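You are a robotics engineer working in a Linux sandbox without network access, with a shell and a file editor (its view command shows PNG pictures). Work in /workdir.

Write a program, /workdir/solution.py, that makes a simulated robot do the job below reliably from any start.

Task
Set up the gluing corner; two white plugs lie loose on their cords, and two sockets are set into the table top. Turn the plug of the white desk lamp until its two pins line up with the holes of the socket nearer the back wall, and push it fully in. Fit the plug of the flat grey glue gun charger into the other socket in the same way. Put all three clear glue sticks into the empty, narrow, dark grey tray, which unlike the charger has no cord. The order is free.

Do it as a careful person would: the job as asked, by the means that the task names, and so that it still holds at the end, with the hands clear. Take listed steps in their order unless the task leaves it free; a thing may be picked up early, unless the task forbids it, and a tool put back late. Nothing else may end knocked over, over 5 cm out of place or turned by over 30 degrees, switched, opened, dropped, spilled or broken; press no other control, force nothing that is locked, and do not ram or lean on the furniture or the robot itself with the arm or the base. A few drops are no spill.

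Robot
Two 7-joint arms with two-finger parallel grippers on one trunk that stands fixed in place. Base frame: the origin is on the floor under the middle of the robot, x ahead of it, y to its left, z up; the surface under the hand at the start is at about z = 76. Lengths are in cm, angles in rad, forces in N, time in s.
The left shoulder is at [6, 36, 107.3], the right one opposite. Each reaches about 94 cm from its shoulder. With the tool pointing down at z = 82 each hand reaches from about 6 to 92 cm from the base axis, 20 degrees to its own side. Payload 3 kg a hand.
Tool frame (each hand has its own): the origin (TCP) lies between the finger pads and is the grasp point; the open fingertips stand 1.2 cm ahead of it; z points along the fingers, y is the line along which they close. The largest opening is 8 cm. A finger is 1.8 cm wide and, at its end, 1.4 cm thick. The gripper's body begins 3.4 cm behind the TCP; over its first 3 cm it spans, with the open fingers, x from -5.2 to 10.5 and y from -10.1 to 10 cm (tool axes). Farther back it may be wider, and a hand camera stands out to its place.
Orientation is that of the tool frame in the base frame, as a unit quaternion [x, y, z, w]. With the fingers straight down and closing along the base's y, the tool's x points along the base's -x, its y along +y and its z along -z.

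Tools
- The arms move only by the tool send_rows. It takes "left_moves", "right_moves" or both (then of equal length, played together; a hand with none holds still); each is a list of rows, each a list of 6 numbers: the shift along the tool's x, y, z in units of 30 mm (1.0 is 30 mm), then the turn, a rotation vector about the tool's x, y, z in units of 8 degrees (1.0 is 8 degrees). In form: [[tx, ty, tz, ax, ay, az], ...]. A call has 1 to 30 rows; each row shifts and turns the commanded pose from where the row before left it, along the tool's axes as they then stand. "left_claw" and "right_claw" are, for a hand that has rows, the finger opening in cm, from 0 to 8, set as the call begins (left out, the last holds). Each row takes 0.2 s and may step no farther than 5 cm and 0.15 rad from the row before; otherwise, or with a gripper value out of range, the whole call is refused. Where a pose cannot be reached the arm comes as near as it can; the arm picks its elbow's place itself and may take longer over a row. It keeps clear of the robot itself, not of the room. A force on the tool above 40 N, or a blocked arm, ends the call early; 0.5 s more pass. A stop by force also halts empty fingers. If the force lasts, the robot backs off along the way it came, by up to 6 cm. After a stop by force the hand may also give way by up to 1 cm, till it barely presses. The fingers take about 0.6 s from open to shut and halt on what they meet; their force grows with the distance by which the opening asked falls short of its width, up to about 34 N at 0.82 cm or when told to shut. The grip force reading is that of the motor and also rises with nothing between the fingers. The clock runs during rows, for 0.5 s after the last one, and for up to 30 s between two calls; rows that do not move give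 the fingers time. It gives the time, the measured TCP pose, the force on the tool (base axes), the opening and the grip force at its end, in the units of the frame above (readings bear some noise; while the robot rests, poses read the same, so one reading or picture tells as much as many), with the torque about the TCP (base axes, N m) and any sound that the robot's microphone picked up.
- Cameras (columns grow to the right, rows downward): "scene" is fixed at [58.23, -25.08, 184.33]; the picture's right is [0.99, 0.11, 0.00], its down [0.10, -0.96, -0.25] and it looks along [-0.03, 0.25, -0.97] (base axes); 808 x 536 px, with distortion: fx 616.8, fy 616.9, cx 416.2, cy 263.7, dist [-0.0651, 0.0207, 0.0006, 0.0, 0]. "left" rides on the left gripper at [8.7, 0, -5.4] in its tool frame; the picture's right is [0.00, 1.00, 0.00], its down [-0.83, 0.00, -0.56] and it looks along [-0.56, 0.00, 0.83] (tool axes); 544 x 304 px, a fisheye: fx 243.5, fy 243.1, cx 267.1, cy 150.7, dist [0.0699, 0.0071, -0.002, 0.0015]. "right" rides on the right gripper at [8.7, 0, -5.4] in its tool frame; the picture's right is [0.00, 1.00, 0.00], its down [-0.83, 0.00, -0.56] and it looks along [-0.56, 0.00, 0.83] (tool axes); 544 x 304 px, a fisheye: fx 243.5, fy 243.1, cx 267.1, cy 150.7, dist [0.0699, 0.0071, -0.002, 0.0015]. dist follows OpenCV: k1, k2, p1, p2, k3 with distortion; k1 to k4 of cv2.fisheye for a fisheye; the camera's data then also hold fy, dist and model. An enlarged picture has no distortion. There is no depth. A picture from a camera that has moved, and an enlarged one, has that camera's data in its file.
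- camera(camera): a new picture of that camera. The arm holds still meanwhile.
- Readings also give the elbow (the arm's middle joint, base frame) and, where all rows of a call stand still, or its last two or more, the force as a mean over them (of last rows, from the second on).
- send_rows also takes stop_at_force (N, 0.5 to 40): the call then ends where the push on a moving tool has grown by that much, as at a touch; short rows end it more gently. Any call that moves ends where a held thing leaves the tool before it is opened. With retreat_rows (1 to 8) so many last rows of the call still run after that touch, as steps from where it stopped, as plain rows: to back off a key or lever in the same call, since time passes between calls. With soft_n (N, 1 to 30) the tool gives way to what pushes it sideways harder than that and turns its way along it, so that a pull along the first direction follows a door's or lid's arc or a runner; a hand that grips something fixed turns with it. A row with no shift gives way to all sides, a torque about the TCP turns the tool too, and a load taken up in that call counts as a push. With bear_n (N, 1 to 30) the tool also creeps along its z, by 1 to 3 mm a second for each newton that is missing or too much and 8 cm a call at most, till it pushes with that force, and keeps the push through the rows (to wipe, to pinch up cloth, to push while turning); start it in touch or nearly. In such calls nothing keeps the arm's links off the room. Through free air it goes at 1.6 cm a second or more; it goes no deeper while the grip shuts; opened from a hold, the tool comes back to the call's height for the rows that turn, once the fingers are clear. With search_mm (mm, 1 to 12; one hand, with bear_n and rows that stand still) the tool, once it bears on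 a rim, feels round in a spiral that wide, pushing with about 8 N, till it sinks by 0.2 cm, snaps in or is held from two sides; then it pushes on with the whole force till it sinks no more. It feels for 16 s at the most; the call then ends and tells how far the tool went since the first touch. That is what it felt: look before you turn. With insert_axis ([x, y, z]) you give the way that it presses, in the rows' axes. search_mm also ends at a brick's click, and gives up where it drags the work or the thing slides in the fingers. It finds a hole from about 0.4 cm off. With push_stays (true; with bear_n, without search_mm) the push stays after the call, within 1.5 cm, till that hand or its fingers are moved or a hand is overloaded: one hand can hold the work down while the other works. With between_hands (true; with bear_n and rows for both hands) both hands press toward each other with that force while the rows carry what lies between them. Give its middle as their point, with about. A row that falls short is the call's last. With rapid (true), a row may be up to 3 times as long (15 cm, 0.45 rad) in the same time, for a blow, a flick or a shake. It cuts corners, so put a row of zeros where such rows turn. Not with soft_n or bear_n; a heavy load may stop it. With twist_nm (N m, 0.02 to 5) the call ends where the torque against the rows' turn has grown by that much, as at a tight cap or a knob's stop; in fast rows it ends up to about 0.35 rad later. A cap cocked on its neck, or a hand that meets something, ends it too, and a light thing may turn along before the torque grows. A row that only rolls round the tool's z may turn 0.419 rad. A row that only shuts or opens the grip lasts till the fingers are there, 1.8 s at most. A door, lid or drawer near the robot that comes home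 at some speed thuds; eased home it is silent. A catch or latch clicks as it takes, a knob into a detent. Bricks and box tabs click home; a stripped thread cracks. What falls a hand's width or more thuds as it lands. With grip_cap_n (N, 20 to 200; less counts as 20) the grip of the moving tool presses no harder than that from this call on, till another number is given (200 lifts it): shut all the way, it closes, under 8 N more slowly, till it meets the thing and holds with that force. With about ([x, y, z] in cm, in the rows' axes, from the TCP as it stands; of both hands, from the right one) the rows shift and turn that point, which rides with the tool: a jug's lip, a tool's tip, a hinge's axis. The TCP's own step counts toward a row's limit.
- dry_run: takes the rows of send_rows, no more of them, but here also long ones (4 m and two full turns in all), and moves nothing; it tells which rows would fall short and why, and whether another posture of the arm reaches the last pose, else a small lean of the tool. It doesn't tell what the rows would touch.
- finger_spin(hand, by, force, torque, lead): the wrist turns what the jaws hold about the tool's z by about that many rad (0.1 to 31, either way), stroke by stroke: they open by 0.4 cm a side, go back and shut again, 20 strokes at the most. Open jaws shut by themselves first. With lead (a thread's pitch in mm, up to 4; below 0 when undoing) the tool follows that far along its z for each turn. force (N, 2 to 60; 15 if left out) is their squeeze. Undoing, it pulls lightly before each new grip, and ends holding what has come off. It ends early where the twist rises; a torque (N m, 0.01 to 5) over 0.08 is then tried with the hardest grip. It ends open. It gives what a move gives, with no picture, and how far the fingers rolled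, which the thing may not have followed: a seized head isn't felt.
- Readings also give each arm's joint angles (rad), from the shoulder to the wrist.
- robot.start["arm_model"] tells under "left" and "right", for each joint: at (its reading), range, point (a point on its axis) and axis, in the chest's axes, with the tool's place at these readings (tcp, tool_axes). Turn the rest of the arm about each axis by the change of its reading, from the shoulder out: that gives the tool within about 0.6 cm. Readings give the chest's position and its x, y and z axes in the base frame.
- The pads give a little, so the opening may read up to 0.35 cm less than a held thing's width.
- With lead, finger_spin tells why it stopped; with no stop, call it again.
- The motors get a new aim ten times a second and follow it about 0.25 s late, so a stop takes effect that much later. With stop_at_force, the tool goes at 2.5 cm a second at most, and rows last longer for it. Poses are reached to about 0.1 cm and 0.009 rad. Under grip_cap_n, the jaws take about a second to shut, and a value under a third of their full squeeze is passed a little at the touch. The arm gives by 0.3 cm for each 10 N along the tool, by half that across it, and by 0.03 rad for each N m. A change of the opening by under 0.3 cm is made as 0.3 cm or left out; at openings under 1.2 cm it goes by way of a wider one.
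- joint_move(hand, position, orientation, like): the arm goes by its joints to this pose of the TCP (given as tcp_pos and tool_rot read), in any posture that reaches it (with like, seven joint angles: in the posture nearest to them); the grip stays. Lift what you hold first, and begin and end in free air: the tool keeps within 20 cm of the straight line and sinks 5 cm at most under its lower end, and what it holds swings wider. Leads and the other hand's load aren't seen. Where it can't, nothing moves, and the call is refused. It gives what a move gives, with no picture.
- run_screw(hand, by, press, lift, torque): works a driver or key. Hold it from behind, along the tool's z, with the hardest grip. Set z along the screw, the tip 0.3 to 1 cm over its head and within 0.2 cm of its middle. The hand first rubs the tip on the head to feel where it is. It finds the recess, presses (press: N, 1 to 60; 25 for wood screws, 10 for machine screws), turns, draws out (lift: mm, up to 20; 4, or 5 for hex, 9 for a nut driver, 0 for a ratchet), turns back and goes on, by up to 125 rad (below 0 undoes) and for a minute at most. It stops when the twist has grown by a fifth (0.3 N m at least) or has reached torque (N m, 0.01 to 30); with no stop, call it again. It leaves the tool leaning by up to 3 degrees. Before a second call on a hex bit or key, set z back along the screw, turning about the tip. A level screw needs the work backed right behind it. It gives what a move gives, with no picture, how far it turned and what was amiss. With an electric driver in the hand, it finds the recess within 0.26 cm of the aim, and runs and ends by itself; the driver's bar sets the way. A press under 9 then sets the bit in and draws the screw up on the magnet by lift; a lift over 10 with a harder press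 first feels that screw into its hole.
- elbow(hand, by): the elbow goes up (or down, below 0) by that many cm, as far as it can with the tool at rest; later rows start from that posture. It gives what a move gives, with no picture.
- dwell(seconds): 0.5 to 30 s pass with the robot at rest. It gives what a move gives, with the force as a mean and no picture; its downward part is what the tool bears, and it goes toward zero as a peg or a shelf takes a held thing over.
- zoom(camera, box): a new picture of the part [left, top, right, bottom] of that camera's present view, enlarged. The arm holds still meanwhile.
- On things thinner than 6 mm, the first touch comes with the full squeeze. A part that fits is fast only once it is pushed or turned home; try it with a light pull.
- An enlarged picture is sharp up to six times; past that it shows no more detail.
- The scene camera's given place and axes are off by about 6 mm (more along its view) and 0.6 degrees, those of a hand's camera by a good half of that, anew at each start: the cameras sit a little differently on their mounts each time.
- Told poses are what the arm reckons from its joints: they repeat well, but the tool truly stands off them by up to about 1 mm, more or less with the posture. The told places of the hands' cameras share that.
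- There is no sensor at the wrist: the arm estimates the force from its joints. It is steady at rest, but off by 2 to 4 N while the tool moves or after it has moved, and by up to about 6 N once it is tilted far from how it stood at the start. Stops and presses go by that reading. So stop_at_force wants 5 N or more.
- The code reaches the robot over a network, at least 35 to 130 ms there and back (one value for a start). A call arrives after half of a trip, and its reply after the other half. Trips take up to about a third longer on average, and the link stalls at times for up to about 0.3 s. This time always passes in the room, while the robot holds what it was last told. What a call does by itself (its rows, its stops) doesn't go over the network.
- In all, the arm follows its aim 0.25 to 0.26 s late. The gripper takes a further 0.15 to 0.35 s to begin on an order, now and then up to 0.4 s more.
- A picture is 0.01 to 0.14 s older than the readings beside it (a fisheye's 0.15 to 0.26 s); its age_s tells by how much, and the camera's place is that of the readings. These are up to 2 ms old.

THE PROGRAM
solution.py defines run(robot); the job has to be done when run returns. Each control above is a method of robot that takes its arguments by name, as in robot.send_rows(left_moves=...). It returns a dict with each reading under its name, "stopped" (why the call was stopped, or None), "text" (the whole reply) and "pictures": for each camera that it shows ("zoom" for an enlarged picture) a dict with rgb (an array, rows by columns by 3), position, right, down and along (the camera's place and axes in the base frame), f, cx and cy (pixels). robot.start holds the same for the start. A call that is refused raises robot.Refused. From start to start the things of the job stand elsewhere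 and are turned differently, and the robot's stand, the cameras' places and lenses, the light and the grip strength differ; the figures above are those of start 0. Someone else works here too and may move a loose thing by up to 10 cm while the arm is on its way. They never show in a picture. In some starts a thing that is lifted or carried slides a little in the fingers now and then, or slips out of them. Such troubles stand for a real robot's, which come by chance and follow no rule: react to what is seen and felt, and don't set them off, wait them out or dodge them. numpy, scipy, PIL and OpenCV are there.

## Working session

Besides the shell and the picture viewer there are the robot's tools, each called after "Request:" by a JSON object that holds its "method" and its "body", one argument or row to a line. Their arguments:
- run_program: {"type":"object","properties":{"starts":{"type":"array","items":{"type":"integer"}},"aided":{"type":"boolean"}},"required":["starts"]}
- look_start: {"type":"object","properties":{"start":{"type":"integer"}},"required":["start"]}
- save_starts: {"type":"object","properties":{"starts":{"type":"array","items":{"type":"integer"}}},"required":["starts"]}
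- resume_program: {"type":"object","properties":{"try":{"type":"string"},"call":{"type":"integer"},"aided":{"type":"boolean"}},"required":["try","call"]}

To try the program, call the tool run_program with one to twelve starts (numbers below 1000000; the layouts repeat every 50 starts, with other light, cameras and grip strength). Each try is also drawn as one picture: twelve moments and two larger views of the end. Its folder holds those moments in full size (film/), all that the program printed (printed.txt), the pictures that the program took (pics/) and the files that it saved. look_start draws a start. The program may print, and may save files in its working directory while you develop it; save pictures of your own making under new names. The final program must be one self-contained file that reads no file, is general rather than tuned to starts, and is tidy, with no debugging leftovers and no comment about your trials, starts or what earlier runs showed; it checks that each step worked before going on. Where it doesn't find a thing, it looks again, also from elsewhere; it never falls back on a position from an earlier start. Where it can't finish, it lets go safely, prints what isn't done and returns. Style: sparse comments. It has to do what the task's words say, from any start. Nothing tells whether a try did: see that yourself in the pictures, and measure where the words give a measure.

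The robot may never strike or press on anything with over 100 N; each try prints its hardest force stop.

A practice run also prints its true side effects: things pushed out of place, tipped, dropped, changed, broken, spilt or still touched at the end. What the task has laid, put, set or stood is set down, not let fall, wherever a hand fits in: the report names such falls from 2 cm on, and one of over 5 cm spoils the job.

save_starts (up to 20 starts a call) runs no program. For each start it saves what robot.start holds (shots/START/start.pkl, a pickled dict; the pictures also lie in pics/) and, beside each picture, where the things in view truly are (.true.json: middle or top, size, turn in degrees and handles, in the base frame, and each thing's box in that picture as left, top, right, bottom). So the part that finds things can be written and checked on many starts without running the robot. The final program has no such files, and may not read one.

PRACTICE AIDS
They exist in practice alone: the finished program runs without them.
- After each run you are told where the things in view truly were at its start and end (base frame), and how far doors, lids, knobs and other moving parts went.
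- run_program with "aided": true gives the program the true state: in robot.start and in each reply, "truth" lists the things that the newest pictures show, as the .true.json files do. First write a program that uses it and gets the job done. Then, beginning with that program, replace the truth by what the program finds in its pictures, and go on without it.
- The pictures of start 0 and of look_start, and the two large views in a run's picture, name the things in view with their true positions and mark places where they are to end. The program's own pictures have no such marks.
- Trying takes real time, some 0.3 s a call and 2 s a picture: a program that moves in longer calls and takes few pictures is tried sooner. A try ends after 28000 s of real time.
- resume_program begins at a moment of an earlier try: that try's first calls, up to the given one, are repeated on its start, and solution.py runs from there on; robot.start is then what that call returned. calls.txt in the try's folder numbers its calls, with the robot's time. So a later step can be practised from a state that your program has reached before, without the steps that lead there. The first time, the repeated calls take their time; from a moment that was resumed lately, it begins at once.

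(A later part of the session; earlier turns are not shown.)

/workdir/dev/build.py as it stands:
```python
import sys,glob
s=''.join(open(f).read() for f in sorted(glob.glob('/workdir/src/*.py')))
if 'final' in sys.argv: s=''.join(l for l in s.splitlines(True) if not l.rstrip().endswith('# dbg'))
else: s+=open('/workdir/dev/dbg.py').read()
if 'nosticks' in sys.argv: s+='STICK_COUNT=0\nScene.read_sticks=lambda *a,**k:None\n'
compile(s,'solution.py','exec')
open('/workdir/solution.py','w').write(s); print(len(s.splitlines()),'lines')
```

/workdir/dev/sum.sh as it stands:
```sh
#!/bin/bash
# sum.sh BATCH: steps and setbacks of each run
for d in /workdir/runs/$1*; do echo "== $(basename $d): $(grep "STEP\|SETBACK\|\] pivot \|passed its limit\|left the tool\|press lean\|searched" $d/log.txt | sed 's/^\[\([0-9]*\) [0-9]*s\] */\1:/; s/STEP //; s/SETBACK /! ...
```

```bash
cd /workdir && cp -r src dev/src_bak_075 && dev/sum.sh 075 | cut -c1-420; cat src/a_geom.py src/c_cam.py src/d_fit.py
```

```text
== 075_start651: 14:lamp 32:lamp 51:lamp 59:pivot 159:press 182:charger 
== 075_start652: 17:charger 55:lamp 77:lamp 
== 075_start655: 16:charger 52:lamp 60:pivot 85:press 108:!the cord cannot be reached 115:lamp 134:lamp 153:lamp 163:pivot 189:press 215:!the plug stands on its cord 222:lamp 248:press 
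== 075_start659: 14:lamp 35:!the thing cannot be carried there in this grasp 41:charger 76:lamp 
== 075_start661: 17:lamp 38:lamp 59:lamp 78:!the thing cannot be carried there in this grasp 87:charger 126:lamp 160:press 
== 075_start668: 19:charger 55:lamp 61:SLIP 61:!the thing slipped out 74:lamp 96:lamp 106:SLIP 106:!the thing slipped out 120:lamp 141:lamp 166:lamp 189:lamp 214:lamp 236:lamp 238:!the cord cannot be reached 248:lamp 271:lamp 292:lamp 301:!the thing cannot be carried there in this grasp 317:lamp 
== 075_start682: 17:lamp 19:!the cord cannot be reached 28:charger 65:lamp 88:lamp 106:lamp 112:!the fingers came down on something 121:lamp 139:lamp 159:lamp 181:lamp 201:lamp 227:lamp 249:lamp 268:lamp 287:lamp 306:lamp 328:lamp 
== 075_start688: 17:charger 55:lamp 82:press 
== 075_start693: 16:charger 20:!the fingers came down on something 30:lamp 38:pivot 70:press 91:charger 110:charger 133:!the thing cannot be carried there in this grasp 142:charger 170:press 
== 075_start694: 20:lamp 41:lamp 62:lamp 83:lamp 94:pivot 133:charger 140:SLIP 140:!the thing slipped out 154:charger 
== 075_start695: 19:lamp 40:lamp 53:pivot 90:charger 119:press 156:press 169:!the plug does not go fully in 179:charger 
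== 075_start698: 16:lamp 25:!the thing cannot be carried there in this grasp 39:charger 75:lamp 95:lamp 103:pivot 
"""Gluing corner: plug in the lamp and the charger, and put the glue sticks into their tray."""

import collections
import contextlib
import copy
import functools
import itertools
import re

import cv2
import numpy as np
from scipy import ndimage, optimize
from scipy.spatial import cKDTree
from scipy.spatial.transform import Rotation

UP = np.array([0.0, 0.0, 1.0])
DOWN_TOOL = np.diag([1.0, -1.0, -1.0])
TABLE_Z = 76.0


# ---------------------------------------------------------------- geometry

def unit(a):
    a = np.asarray(a, float)
    return a / np.maximum(np.linalg.norm(a, axis=-1, keepdims=True), 1e-12)


def norm(a):
    return np.linalg.norm(a, axis=-1)


def dot(a, b):
    return (a * b).sum(-1)


def wrap(angle, period=2 * np.pi):
    return (angle + period / 2) % period - period / 2


def heading(angle):
    return np.stack([np.cos(angle), np.sin(angle), 0 * angle], -1)


def bearing(v):
    return np.arctan2(v[..., 1], v[..., 0])


def rot(v):
    v = np.asarray(v, float)
    return Rotation.from_rotvec(v.reshape(-1, 3)).as_matrix().reshape(v.shape + (3,))


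def rotvec(R):
    return Rotation.from_matrix(R.reshape(-1, 3, 3)).as_rotvec().reshape(R.shape[:-1])


def turned(R, v):
    return (R @ np.asarray(v, float)[..., None])[..., 0]


def inv(R):
    return np.swapaxes(R, -1, -2)


def yawed(angle):
    return rot(np.multiply.outer(angle, UP))


def tool_frame(azimuth, pitch=0.0):
    """Tool x points along azimuth; the fingers lean that way by pitch."""
    return yawed(azimuth) @ rot(np.multiply.outer(pitch, [0, -1.0, 0])) @ DOWN_TOOL


def swing_twist(R):
    """Splits a tool frame into its lean (a level rotation vector) and its azimuth."""
    z = R[..., 2]
    swing = unit(np.cross(-UP, z)) * np.arccos(np.clip(-z[..., 2], -1, 1))[..., None]
    return swing, bearing((rot(-swing) @ R)[..., 0])


def from_swing_twist(swing, azimuth):
    return rot(swing) @ yawed(azimuth) @ DOWN_TOOL


def box_distance(points, half):
    d = np.abs(points) - half
    return norm(np.maximum(d, 0)) + np.minimum(d.max(-1), 0)


# ---------------------------------------------------------------- pictures

class View:
    """One picture with its camera."""

    def __init__(self, data):
        self.rgb = data.get("rgb")
        self.position = np.array(data["position"], float)
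        axes = np.array([data["right"], data["down"], data["along"]], float)
        self.axes = Rotation.from_matrix(axes).as_matrix()
        self.focal = np.array([data["f"], data.get("fy", data["f"])])
        self.centre = np.array([data["cx"], data["cy"]])
        self.model, self.dist = data.get("model"), data.get("dist")
        self.size = np.array(self.rgb.shape[1::-1])
        self.cache = {}

    def corrected(self, shift, turn):
        """Applies a mounting error, given in the camera's own axes."""
        view = copy.copy(self)
        view.position, view.axes = self.position + shift @ self.axes, rot(-turn) @ self.axes
        return view

    def project(self, points):
        x, y, z = np.moveaxis((np.asarray(points, float) - self.position) @ self.axes.T, -1, 0)
        k = self.dist
        if self.model == "fisheye":
            r = np.maximum(np.hypot(x, y), 1e-9)
            t = np.arctan2(r, z)
            scale = t * (1 + k[0] * t ** 2 + k[1] * t ** 4 + k[2] * t ** 6 + k[3] * t ** 8) / r
            a, b = x * scale, y * scale
        else:
            z = np.maximum(z, 1e-3)
            a, b = x / z, y / z
            if self.model == "radial":
                r2 = np.minimum(a * a + b * b, 2.5)
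                gain = 1 + k[0] * r2 + k[1] * r2 ** 2 + k[4] * r2 ** 3
                a, b = (a * gain + 2 * k[2] * a * b + k[3] * (r2 + 2 * a * a),
                        b * gain + k[2] * (r2 + 2 * b * b) + 2 * k[3] * a * b)
        return np.stack([a, b], -1) * self.focal + self.centre

    def shows(self, points, border=2):
        px = self.project(points)
        return ((px > border) & (px < self.size - 1 - border)).all(-1)

    def pixel(self, point):
        """Width of a pixel, in cm, at that point."""
        return abs(dot(np.asarray(point) - self.position, self.axes[2])) / self.focal[0]

    def at_height(self, points, z):
        """Where the sight lines through these points meet the height z."""
        ray = np.asarray(points, float) - self.position
        return self.position + ray * ((z - self.position[2]) / ray[..., 2])[..., None]

    def log_grey(self, blur):
        blur = round(max(blur, 0.7), 1)
        if blur not in self.cache:
            grey = cv2.GaussianBlur(self.rgb.astype(np.float32).mean(2), (0, 0), blur)
            self.cache[blur] = np.log(grey + 6)
        return self.cache[blur]


def sample(image, px):
    flat = np.asarray(px, np.float32).reshape(-1, 2)
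    padded = np.resize(flat, (len(flat) // 256 + 1, 256, 2))
    values = cv2.remap(image.astype(np.float32, copy=False), padded, None, cv2.INTER_LINEAR,
                       borderMode=cv2.BORDER_REPLICATE)
    return values.reshape(-1, *image.shape[2:])[:len(flat)].reshape(np.shape(px)[:-1] + image.shape[2:])


class TopView:
    """Pictures redrawn as seen from straight above, on the level plane through origin."""

    def __init__(self, views, origin, angle, x_range, y_range, step):
        self.origin, self.step, self.angle = np.asarray(origin, float), step, angle
        self.axes = yawed(angle).T[:2]
        self.corner = np.array([x_range[0], y_range[0]])
        self.eye = views[0].position
        xs, ys = np.arange(*x_range, step), np.arange(*y_range, step)
        points = self.origin + xs[None, :, None] * self.axes[0] + ys[:, None, None] * self.axes[1]
        total = np.zeros(points.shape, np.float32)
        weight = np.zeros(points.shape[:2], np.float32)
        for view in views:
            px = view.project(points).astype(np.float32)
            inset = np.minimum(px, view.size - 1 - px).min(-1)
            if inset.max() <= 1:
                continue
            pixel = view.pixel(points[inset > 1].mean(0))
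            rgb = view.rgb.astype(np.float32)
            if step > 1.3 * pixel:
                rgb = cv2.GaussianBlur(rgb, (0, 0), 0.45 * step / pixel)
            part = cv2.remap(rgb, px[..., 0], px[..., 1], cv2.INTER_LINEAR)
            share = (np.clip((inset - 1) / 25, 0, 1) / pixel ** 4).astype(np.float32)
            total += part * share[..., None]
            weight += share
        self.seen = weight > 0
        self.rgb = total / np.maximum(weight, 1e-9)[..., None]
        self.rgb[~self.seen] = np.median(self.rgb[self.seen], axis=0) if self.seen.any() else 1
        self.grey = np.log(self.rgb.mean(2) + 6)
        self.blue = np.log((self.rgb[..., 1:].mean(2) + 6) / (self.rgb[..., 0] + 6))

    def world(self, px):
        return self.origin + (np.asarray(px, float) * self.step + self.corner) @ self.axes

    def pixels(self, points):
        """Where points show in this view, their height above its plane allowed for."""
        ray = np.asarray(points, float) - self.eye
        on_plane = self.eye + ray * ((self.origin[2] - self.eye[2]) / ray[..., 2])[..., None]
        return ((on_plane - self.origin) @ self.axes.T - self.corner) / self.step

    def blurred(self, cm, image=None):
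        return cv2.GaussianBlur(self.grey if image is None else image, (0, 0), cm / self.step)

    def grid(self):
        rows, columns = np.indices(self.grey.shape)
        return self.world(np.stack([columns, rows], -1))



# ---------------------------------------------------------------- outline fitting

class EdgeMap:
    """The sharp edges that a picture shows round one place, sorted by direction."""

    BINS = 16

    def __init__(self, view, centre, radius, unseen=0.0):
        self.eye = view.position
        along = unit(centre - self.eye)
        right = unit(np.cross(view.axes[1], along))
        self.axes = np.array([right, np.cross(along, right), along])
        pixel = view.pixel(centre)
        self.step = max(0.7 * pixel, radius / 150)
        self.half = int(radius / self.step)
        self.focal = norm(centre - self.eye) / self.step
        line = np.arange(-self.half, self.half + 1) * self.step
        px = view.project(centre + line[None, :, None] * right + line[:, None, None] * self.axes[1])
        self.seen = ((px > 3) & (px < view.size - 4)).all(-1)
        self.grey = sample(view.log_grey(0.4 * self.step / pixel), px)
        self.width = max(1.0, 1.1 * pixel / self.step)
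        fine, wide = (np.abs([cv2.filter2D(self.grey, -1, self.kernel(k, s * self.width))
                              for k in range(self.BINS)]) for s in (1, 2.2))
        response = np.maximum(fine - 0.8 * wide, 0)
        reach = np.ones((2 * int(2 * self.width) + 1,) * 2)
        noise = np.median(np.abs(fine - wide)[:, self.seen])
        level = cv2.dilate(response.max(0), reach) + 3 * noise + 0.0005
        self.sharp = np.where(self.seen, (response / level) ** 2, np.float32(unseen))
        self.spreads = {}

    def kernel(self, k, width):
        angle = np.pi * k / self.BINS
        y, x = np.mgrid[-12:13, -12:13]
        across, along = x * np.cos(angle) + y * np.sin(angle), y * np.cos(angle) - x * np.sin(angle)
        kernel = across * np.exp(-0.5 * (across / width) ** 2 - 0.5 * (along / 3.5) ** 2)
        return (kernel / (kernel * across).sum()).astype(np.float32)

    def discount(self, points):
        """Lets the edges through these points, which belong to something else, count for little."""
        mask = np.zeros(self.seen.shape, np.uint8)
        for column, row in np.clip(self.project(points), -99, 9999):
            cv2.circle(mask, (int(column), int(row)), int(0.35 / self.step), 1, -1)
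        self.sharp = np.where(mask, np.minimum(self.sharp, 0.2), self.sharp)

    def spread(self, slack):
        if slack not in self.spreads:
            maps = self.sharp
            n = int(slack / self.step)
            if n:
                bowl = -0.7 * (np.arange(-n, n + 1) / (n + 0.5)) ** 2
                maps = ndimage.grey_dilation(maps, structure=bowl[None, None])
                maps = ndimage.grey_dilation(maps, structure=bowl[None, :, None])
            self.spreads[slack] = maps
        return self.spreads[slack]

    def project(self, points):
        local = (points - self.eye) @ self.axes.T
        return local[..., :2] / local[..., 2:] * self.focal + self.half

    def support(self, points, tangents, slack):
        """How well an edge runs through each point along its tangent, from 0 to 1."""
        px = self.project(points)
        way = self.project(points + 0.05 * tangents) - px
        k = np.rint(np.arctan2(way[..., 0], -way[..., 1]) / np.pi * self.BINS).astype(int) % self.BINS
        maps = self.spread(slack)
        px = np.clip(px, 0, 2 * self.half)
        px[..., 1] += k * maps.shape[1]
        return sample(maps.reshape(-1, maps.shape[2]), px)


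def climb(score, starts, spread, rounds=6, tries=40, shrink=0.7):
    """Improves each start by a narrowing random search; returns them, best first, with scores."""
    random = np.random.default_rng(0)
    best = np.array(starts, float, ndmin=2)
    count, size = best.shape
    steps = np.tile(np.diag(np.broadcast_to(spread, size).astype(float)), (count, 1, 1))
    mean, rows, elite = best.copy(), np.arange(count), max(tries // 6, 3)
    for _ in range(rounds):
        trials = mean[:, None] + random.standard_normal((count, tries, steps.shape[1])) @ steps
        trials[:, 0], trials[:, 1] = best, mean
        values = score(trials.reshape(-1, size)).reshape(count, tries)
        order = np.argsort(-values, axis=1)[:, :elite]
        chosen = trials[rows[:, None], order]
        moved = (chosen - mean[:, None]) * 0.5 / np.sqrt(elite)
        steps = np.linalg.qr(np.concatenate([steps * shrink, moved], 1), mode="r")
        best, mean, top = chosen[:, 0], chosen.mean(1), values[rows, order[:, 0]]
    order = np.argsort(-top)
    return best[order], top[order]


PLUG_HALF = np.array([1.8, 2.0, 1.2])
PLUG_ROUND, PIN_RADIUS = 0.62, 0.21
PIN_LENGTH, PIN_TIPS = 1.9, np.array([[-0.95, 0, -3.1], [0.95, 0, -3.1]])
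PIN_ENDS = np.array([0, 0, -2.9])
SEATED = np.array([0, 0, PLUG_HALF[2]])
SLEEVE_END, SLEEVE_RADIUS = np.array([0, -3.35, 0.15]), 0.55


def box_edges(half, counts):
    """Points on a box's edges, each with its direction, outward diagonal and share of length."""
    rows = []
    for axis, count in enumerate(counts):
        for signs in itertools.product((-1, 1), repeat=2):
            out = np.insert(np.array(signs, float), axis, 0)
            way = np.eye(3)[axis]
            for t in (np.arange(count) + 0.5) / count * 2 - 1:
                rows.append([*(out + t * way) * half, *way, *out, 2 * half[axis] / count])
    rows = np.array(rows)
    return rows[:, :3], rows[:, 3:6], rows[:, 6:9], rows[:, 9]


class PlugShape:
    """Outline of a plug: a rounded box with pins toward -z and the cord's sleeve toward -y."""

    def __init__(self, density):
        core = PLUG_HALF - PLUG_ROUND
        points, ways, outs, lengths = box_edges(core, (density, density, density // 2))
        rows = [(*point, *way, length, PLUG_ROUND) for point, way, length in zip(points, ways, lengths)]
        corners = np.repeat(list(itertools.product((-1, 1), repeat=3)), 3, 0)
        rows += [(*corner * core, *unit(corner * (1 + np.eye(3)[k % 3])), 0.25, PLUG_ROUND)
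                 for k, corner in enumerate(corners)]
        self.outs = np.concatenate([outs, corners])
        self.domed = np.arange(len(rows)) >= len(outs)
        count = density // 2 + 1
        for side in (-1, 1):
            rows += [(0, y, SLEEVE_END[2], 0, side, 0, 2.2 / count, SLEEVE_RADIUS) for y in np.linspace(-2.2, -3.2, count)]
            rows += [(x, 0, z, 0, 0, side, 1.6 / count, PIN_RADIUS)
                     for x in PIN_TIPS[:, 0] for z in np.linspace(-1.45, -2.75, count)]
        for x, z, _ in heading(np.linspace(0, 2 * np.pi, density, endpoint=False)):
            rows.append((*SLEEVE_END + SLEEVE_RADIUS * np.array([x, 0, z]), -z, 0, x, 2.5 / density, 0))
        rows += [(*(tip + PIN_RADIUS * UP), 0, 0, -1, 0.8, PIN_RADIUS) for tip in PIN_TIPS]
        self.domed = np.r_[self.domed, np.arange(len(self.outs), len(rows)) >= len(rows) - 2]
        rows = np.array(rows)
        self.points, self.ways, self.lengths, self.radii = rows[:, :3], rows[:, 3:6], rows[:, 6], rows[:, 7:]

    def outline(self, eye):
        """For eyes in the plug's frame: outline points, weights, tangents and the length that should stand out."""
        sight = unit(eye[:, None] - self.points)
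        normal, n = np.cross(self.ways, sight), len(self.outs)
        weight = norm(normal) * self.lengths
        normal = unit(normal)
        normal[:, self.domed] = np.cross(sight[:, self.domed], normal[:, self.domed])
        normal[:, :n] *= np.sign(dot(normal[:, :n], self.outs))[..., None]
        weight[:, :n] *= (normal[:, :n] * self.outs).min(-1) > -1e-6
        points = self.points + self.radii * normal
        planes = (np.multiply.outer((-1, 1), PLUG_HALF - 0.06)[:, None, None] - points[:, n:]) / (sight[:, n:] + 1e-9)
        enter, leave = planes.min(0).max(-1), planes.max(0).min(-1)
        weight[:, n:] *= np.maximum(enter, 0) > leave
        faint = dot(weight[:, n:], (enter < leave) & (self.points[n:, 1] < 0))
        return points, weight, np.cross(normal, sight), weight.sum(1) - 0.65 * faint

    def match(self, edge_map, centres, frames, slack, floor=-np.inf):
        """How well a picture's edges follow the outline above a floor, for each pose."""
        points, weight, tangents, length = self.outline(turned(inv(frames), edge_map.eye - centres))
        points = points @ inv(frames) + centres[:, None]
        sunk = weight * (points[..., 2] < floor)
        followed = dot(edge_map.support(points, tangents @ inv(frames), slack), weight - sunk)
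        return 2 * followed / (length - sunk.sum(1) + 19)


ROUGH_PLUG, FINE_PLUG = PlugShape(4), PlugShape(8)


def rest_height(frames):
    """Height of a plug's middle over the level surface that it rests on."""
    up = frames[..., 2, :]
    body = np.abs(up) @ (PLUG_HALF - PLUG_ROUND) + PLUG_ROUND
    return np.maximum(np.maximum(body, (-up @ PIN_TIPS.T).max(-1)), SLEEVE_RADIUS - up @ SLEEVE_END)
```

```bash
cd /workdir && cat src/f_cord.py; python3 dev/build.py final && python3 - <<'E'
import ast,re,collections
s=open('solution.py').read(); t=ast.parse(s)
names=set()
for n in ast.walk(t):
    if isinstance(n,(ast.FunctionDef,ast.ClassDef)): names.add(n.name)
for n in t.body:
    if isinstance(n,ast.Assign):
        for x in ast.walk(n.targets[0]):
            if isinstance(x,ast.Name): names.add(x.id)
    if isinstance(n,(ast.Import,ast.ImportFrom)):
        for a in n.names: names.add(a.asname or a.name)
print('unused',[n for n in names if len(re.findall(r'\b'+re.escape(n)+r'\b',s))<2 and not n.startswith('__')])
print('long',[(i+1,len(l)) for i,l in enumerate(s.splitlines()) if len(l)>120])
E
python3 -m pyflakes solution.py 2>&1 | head
```

```text
# ---------------------------------------------------------------- cords

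CORD_LENGTH = {"lamp": 21.5, "charger": 19.5}
CORD_STEP, CORD_Z = 0.5, TABLE_Z + 1
CORD_TURNS = 32
OUTLET = {"lamp": np.array([0.5, 8.0, 0.6]), "charger": np.array([5.9, 0, -0.4])}
FRICTION = {"plug": 0.01, "lamp": 0.6, "charger": 0.03}
FOLD, OPEN_FOLD = np.array([[[0, -5, 0], [0, -1, 0]], [[0.6, -4.2, 0], [1.8, -3, 0]]])


def cord_maps(top):
    """For each direction, how much each place looks like a white cord running that way."""
    reach = int(0.9 / top.step)
    y, x = np.mgrid[-reach:reach + 1, -reach:reach + 1] * top.step
    maps = []
    for angle in np.arange(CORD_TURNS // 2) * 2 * np.pi / CORD_TURNS:
        along, across = x * np.cos(angle) + y * np.sin(angle), y * np.cos(angle) - x * np.sin(angle)
        bands = [np.exp(-0.5 * ((across - at) / width) ** 2 - 0.5 * (along / 0.25) ** 2)
                 for at, width in ((0, 0.12), (-0.42, 0.08), (0.42, 0.08))]
        middle, left, right = (cv2.filter2D(top.grey, -1, band / band.sum()) for band in bands)
        maps.append(np.minimum(middle - left, middle - right))
    white = np.clip((0.13 + np.median(top.blue) - top.blurred(0.15, top.blue)) / 0.06, 0, 1)
    maps = np.maximum(maps, 0)
    return white * np.tanh(maps / 0.08) * (maps / (maps.max(0) + 0.005)) ** 2


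def trace_cord(top, maps, covered, starts, ways, length):
    """The likeliest paths of a cord from one of these points on, step by step; covered places count as neutral."""
    px, turn = top.pixels(np.atleast_2d(starts)), bearing(np.atleast_2d(ways)) - top.angle
    gain, steps = np.zeros(len(px)), []
    bends = np.array([-0.9, -0.6, -0.4, -0.2, 0, 0.2, 0.4, 0.6, 0.9, np.pi])
    cost = np.minimum(1.2 * bends ** 2 + 0.2 * np.abs(bends), 3.0)
    size = np.array(top.grey.shape[::-1])
    for _ in range(int(length / CORD_STEP)):
        parent = np.repeat(np.arange(len(px)), len(bends))
        turn = (turn[:, None] + bends).ravel()
        px = px[parent] + heading(turn)[:, :2] * CORD_STEP / top.step
        column, row = np.clip(np.rint(px).astype(int), 0, size - 1).T
        k = np.rint(turn / (2 * np.pi) * CORD_TURNS).astype(int) % CORD_TURNS
        look = maps[k % len(maps), row, column]
        look = np.where(covered[row, column], np.maximum(look, 0.35), look)
        gain = (gain[:, None] - cost).ravel() + 2 * (np.minimum(look, 0.6) - 0.6)
        order = np.argsort(-gain)
        cell = (np.rint(px[order] * top.step / 0.25) @ [1, 1000] * CORD_TURNS + k[order]).astype(int)
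        keep = order[np.sort(np.unique(cell, return_index=True)[1])[:6000]]
        px, turn, gain = px[keep], turn[keep], gain[keep]
        steps.append((top.world(px), turn + top.angle, gain, parent[keep]))
    return steps


def cord_to(steps, end, least, most):
    """The traced path of about this length that best ends at a point, if that is known, with its score."""
    options = []
    for n, (points, _, gain, _) in enumerate(steps):
        length = (n + 1) * CORD_STEP
        value = gain - 0.6 * max(least - length, 0) - 3 * max(length - most, 0)
        if end is not None:
            value -= 4 * np.maximum(norm((points - end)[:, :2]) - 0.8, 0)
        options.append((value.max(), n, value.argmax()))
    score, n, k = max(options)
    path = []
    for points, _, _, parent in steps[n::-1]:
        path.append(points[k])
        k = parent[k]
    return score, np.array(path[::-1])


class Cord:
    """A plug, its cord and its device as a level chain whose joints spring back to their present bends.

    A state is the plug's place and the bearings of the links. Length that is not seen lies folded under the plug."""

    LINKS, HELD = 11, 30.0

    def __init__(self, name, plug, path, device, friction):
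        points = np.concatenate([[plug.world(SLEEVE_END)], path[:-1], [device.world(OUTLET[name])]])[:, :2]
        flat = Pose(plug.centre, yawed(plug.yaw))
        if len(path) and len(path) * CORD_STEP < CORD_LENGTH[name] - 5:
            points = np.insert(points, 1, flat.world(FOLD)[:, :2], 0)
        spans = norm(points - plug.centre[:2])
        free = points[np.flatnonzero(spans < 2.6).max(initial=0):]
        self.wound = np.unwrap(np.r_[0, bearing(free - plug.centre[:2]) - bearing(-plug.frame[:, 1])])[-1]
        self.folded = spans.min() < 2
        if self.folded and name == "lamp":
            self.wound = wrap(self.wound)
            points = np.concatenate([points[:1], flat.world(OPEN_FOLD * [np.sign(self.wound), 1, 1])[:, :2], free[1:]])
        along = np.r_[0, np.cumsum(norm(np.diff(points, axis=0)))]
        points = np.stack([np.interp(np.linspace(0, along[-1], self.LINKS + 1), along, x) for x in points.T], 1)
        links = np.diff(np.concatenate([[plug.centre[:2]], points, [device.centre[:2]]]), axis=0)
        self.lengths, self.rest = norm(links), np.r_[plug.centre[:2], np.unwrap(bearing(links))][None]
        self.friction = friction
        ends = self.ends(self.rest)
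        for growth in [max((CORD_LENGTH[name] - 1.5) / along[-1], 1) ** 0.125] * 8:
            self.lengths[1:-1] *= growth
            self.rest = self.settle(self.rest, ends, [self.HELD] * 2)

    def joints(self, states):
        first = np.insert(states[..., None, :2], 2, TABLE_Z + 0.5, -1)
        return np.cumsum(np.concatenate([first, self.lengths[:, None] * heading(states[..., 2:])], -2), -2)

    def ends(self, states):
        return np.concatenate([self.joints(states)[:, [0, -1], :2], states[:, [2, -1], None]], 2)

    def winding(self, trail):
        """How far the cord runs round its plug in the end, counted from the sleeve."""
        joints = self.joints(trail)
        angles = np.unwrap(bearing(joints[:, :, -2] - joints[:, :, 0]), axis=0) - trail[:, :, 2]
        return self.wound + angles[-1] - angles[0]

    def strain(self, states):
        return norm(np.diff((states - self.rest)[:, 2:])) ** 2

    def settle(self, states, ends, frictions):
        """Lets the chain spring back as far as friction at its ends allows."""
        size, scale = states.shape[1], np.array([[1, 1, 1.5], [1, 1, 3.5]])
        bend = np.diff(np.eye(size)[2:], axis=0)
        spring, damping = bend.T @ bend, np.diag(0.3 * (np.arange(size) > 1))
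        J = np.zeros((len(states), 2, 3, size))
        J[:, :, [0, 1], [0, 1]] = J[:, 0, 2, 2] = J[:, 1, 2, -1] = 1
        for _ in range(6):
            error = (ends - self.ends(states)) * scale
            weight = np.sqrt(np.minimum(frictions / (norm(error) + 0.05), 10))[..., None]
            J[:, 1, :2, 2:] = inv(self.lengths[:, None] * heading(states[:, 2:] + np.pi / 2)[..., :2])
            A = (J * (scale * weight)[..., None]).reshape(-1, 6, size)
            pull = turned(inv(A), (error * weight).reshape(-1, 6)) - (states - self.rest) @ spring
            states = states + np.linalg.solve(inv(A) @ A + spring + damping, pull[..., None])[..., 0]
        return states

    def carry(self, *legs):
        """The states that the chain goes through while the plug is shifted and turned, leg by leg."""
        trail = [np.repeat(self.rest, len(legs[0]), 0)]
        plug = self.ends(trail[0])[:, 0]
        for move in np.repeat(legs, 20, 0) / 20:
            plug = plug + move
            ends = np.stack([plug, self.ends(trail[-1])[:, 1]], 1)
            trail.append(self.settle(trail[-1], ends, [self.HELD, self.friction]))
        return np.array(trail)

    def relax(self, states, *frictions):
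        for _ in range(10):
            states = self.settle(states, self.ends(states), frictions)
        return states


2644 lines
unused ['tilt']
long [(430, 123), (1341, 121), (1663, 122), (1827, 122), (1871, 123), (1931, 123), (2020, 121), (2254, 125), (2261, 123), (2287, 121), (2309, 121), (2445, 125), (2491, 124), (2518, 138), (2531, 123)]
python3.13: No module named pyflakes
```

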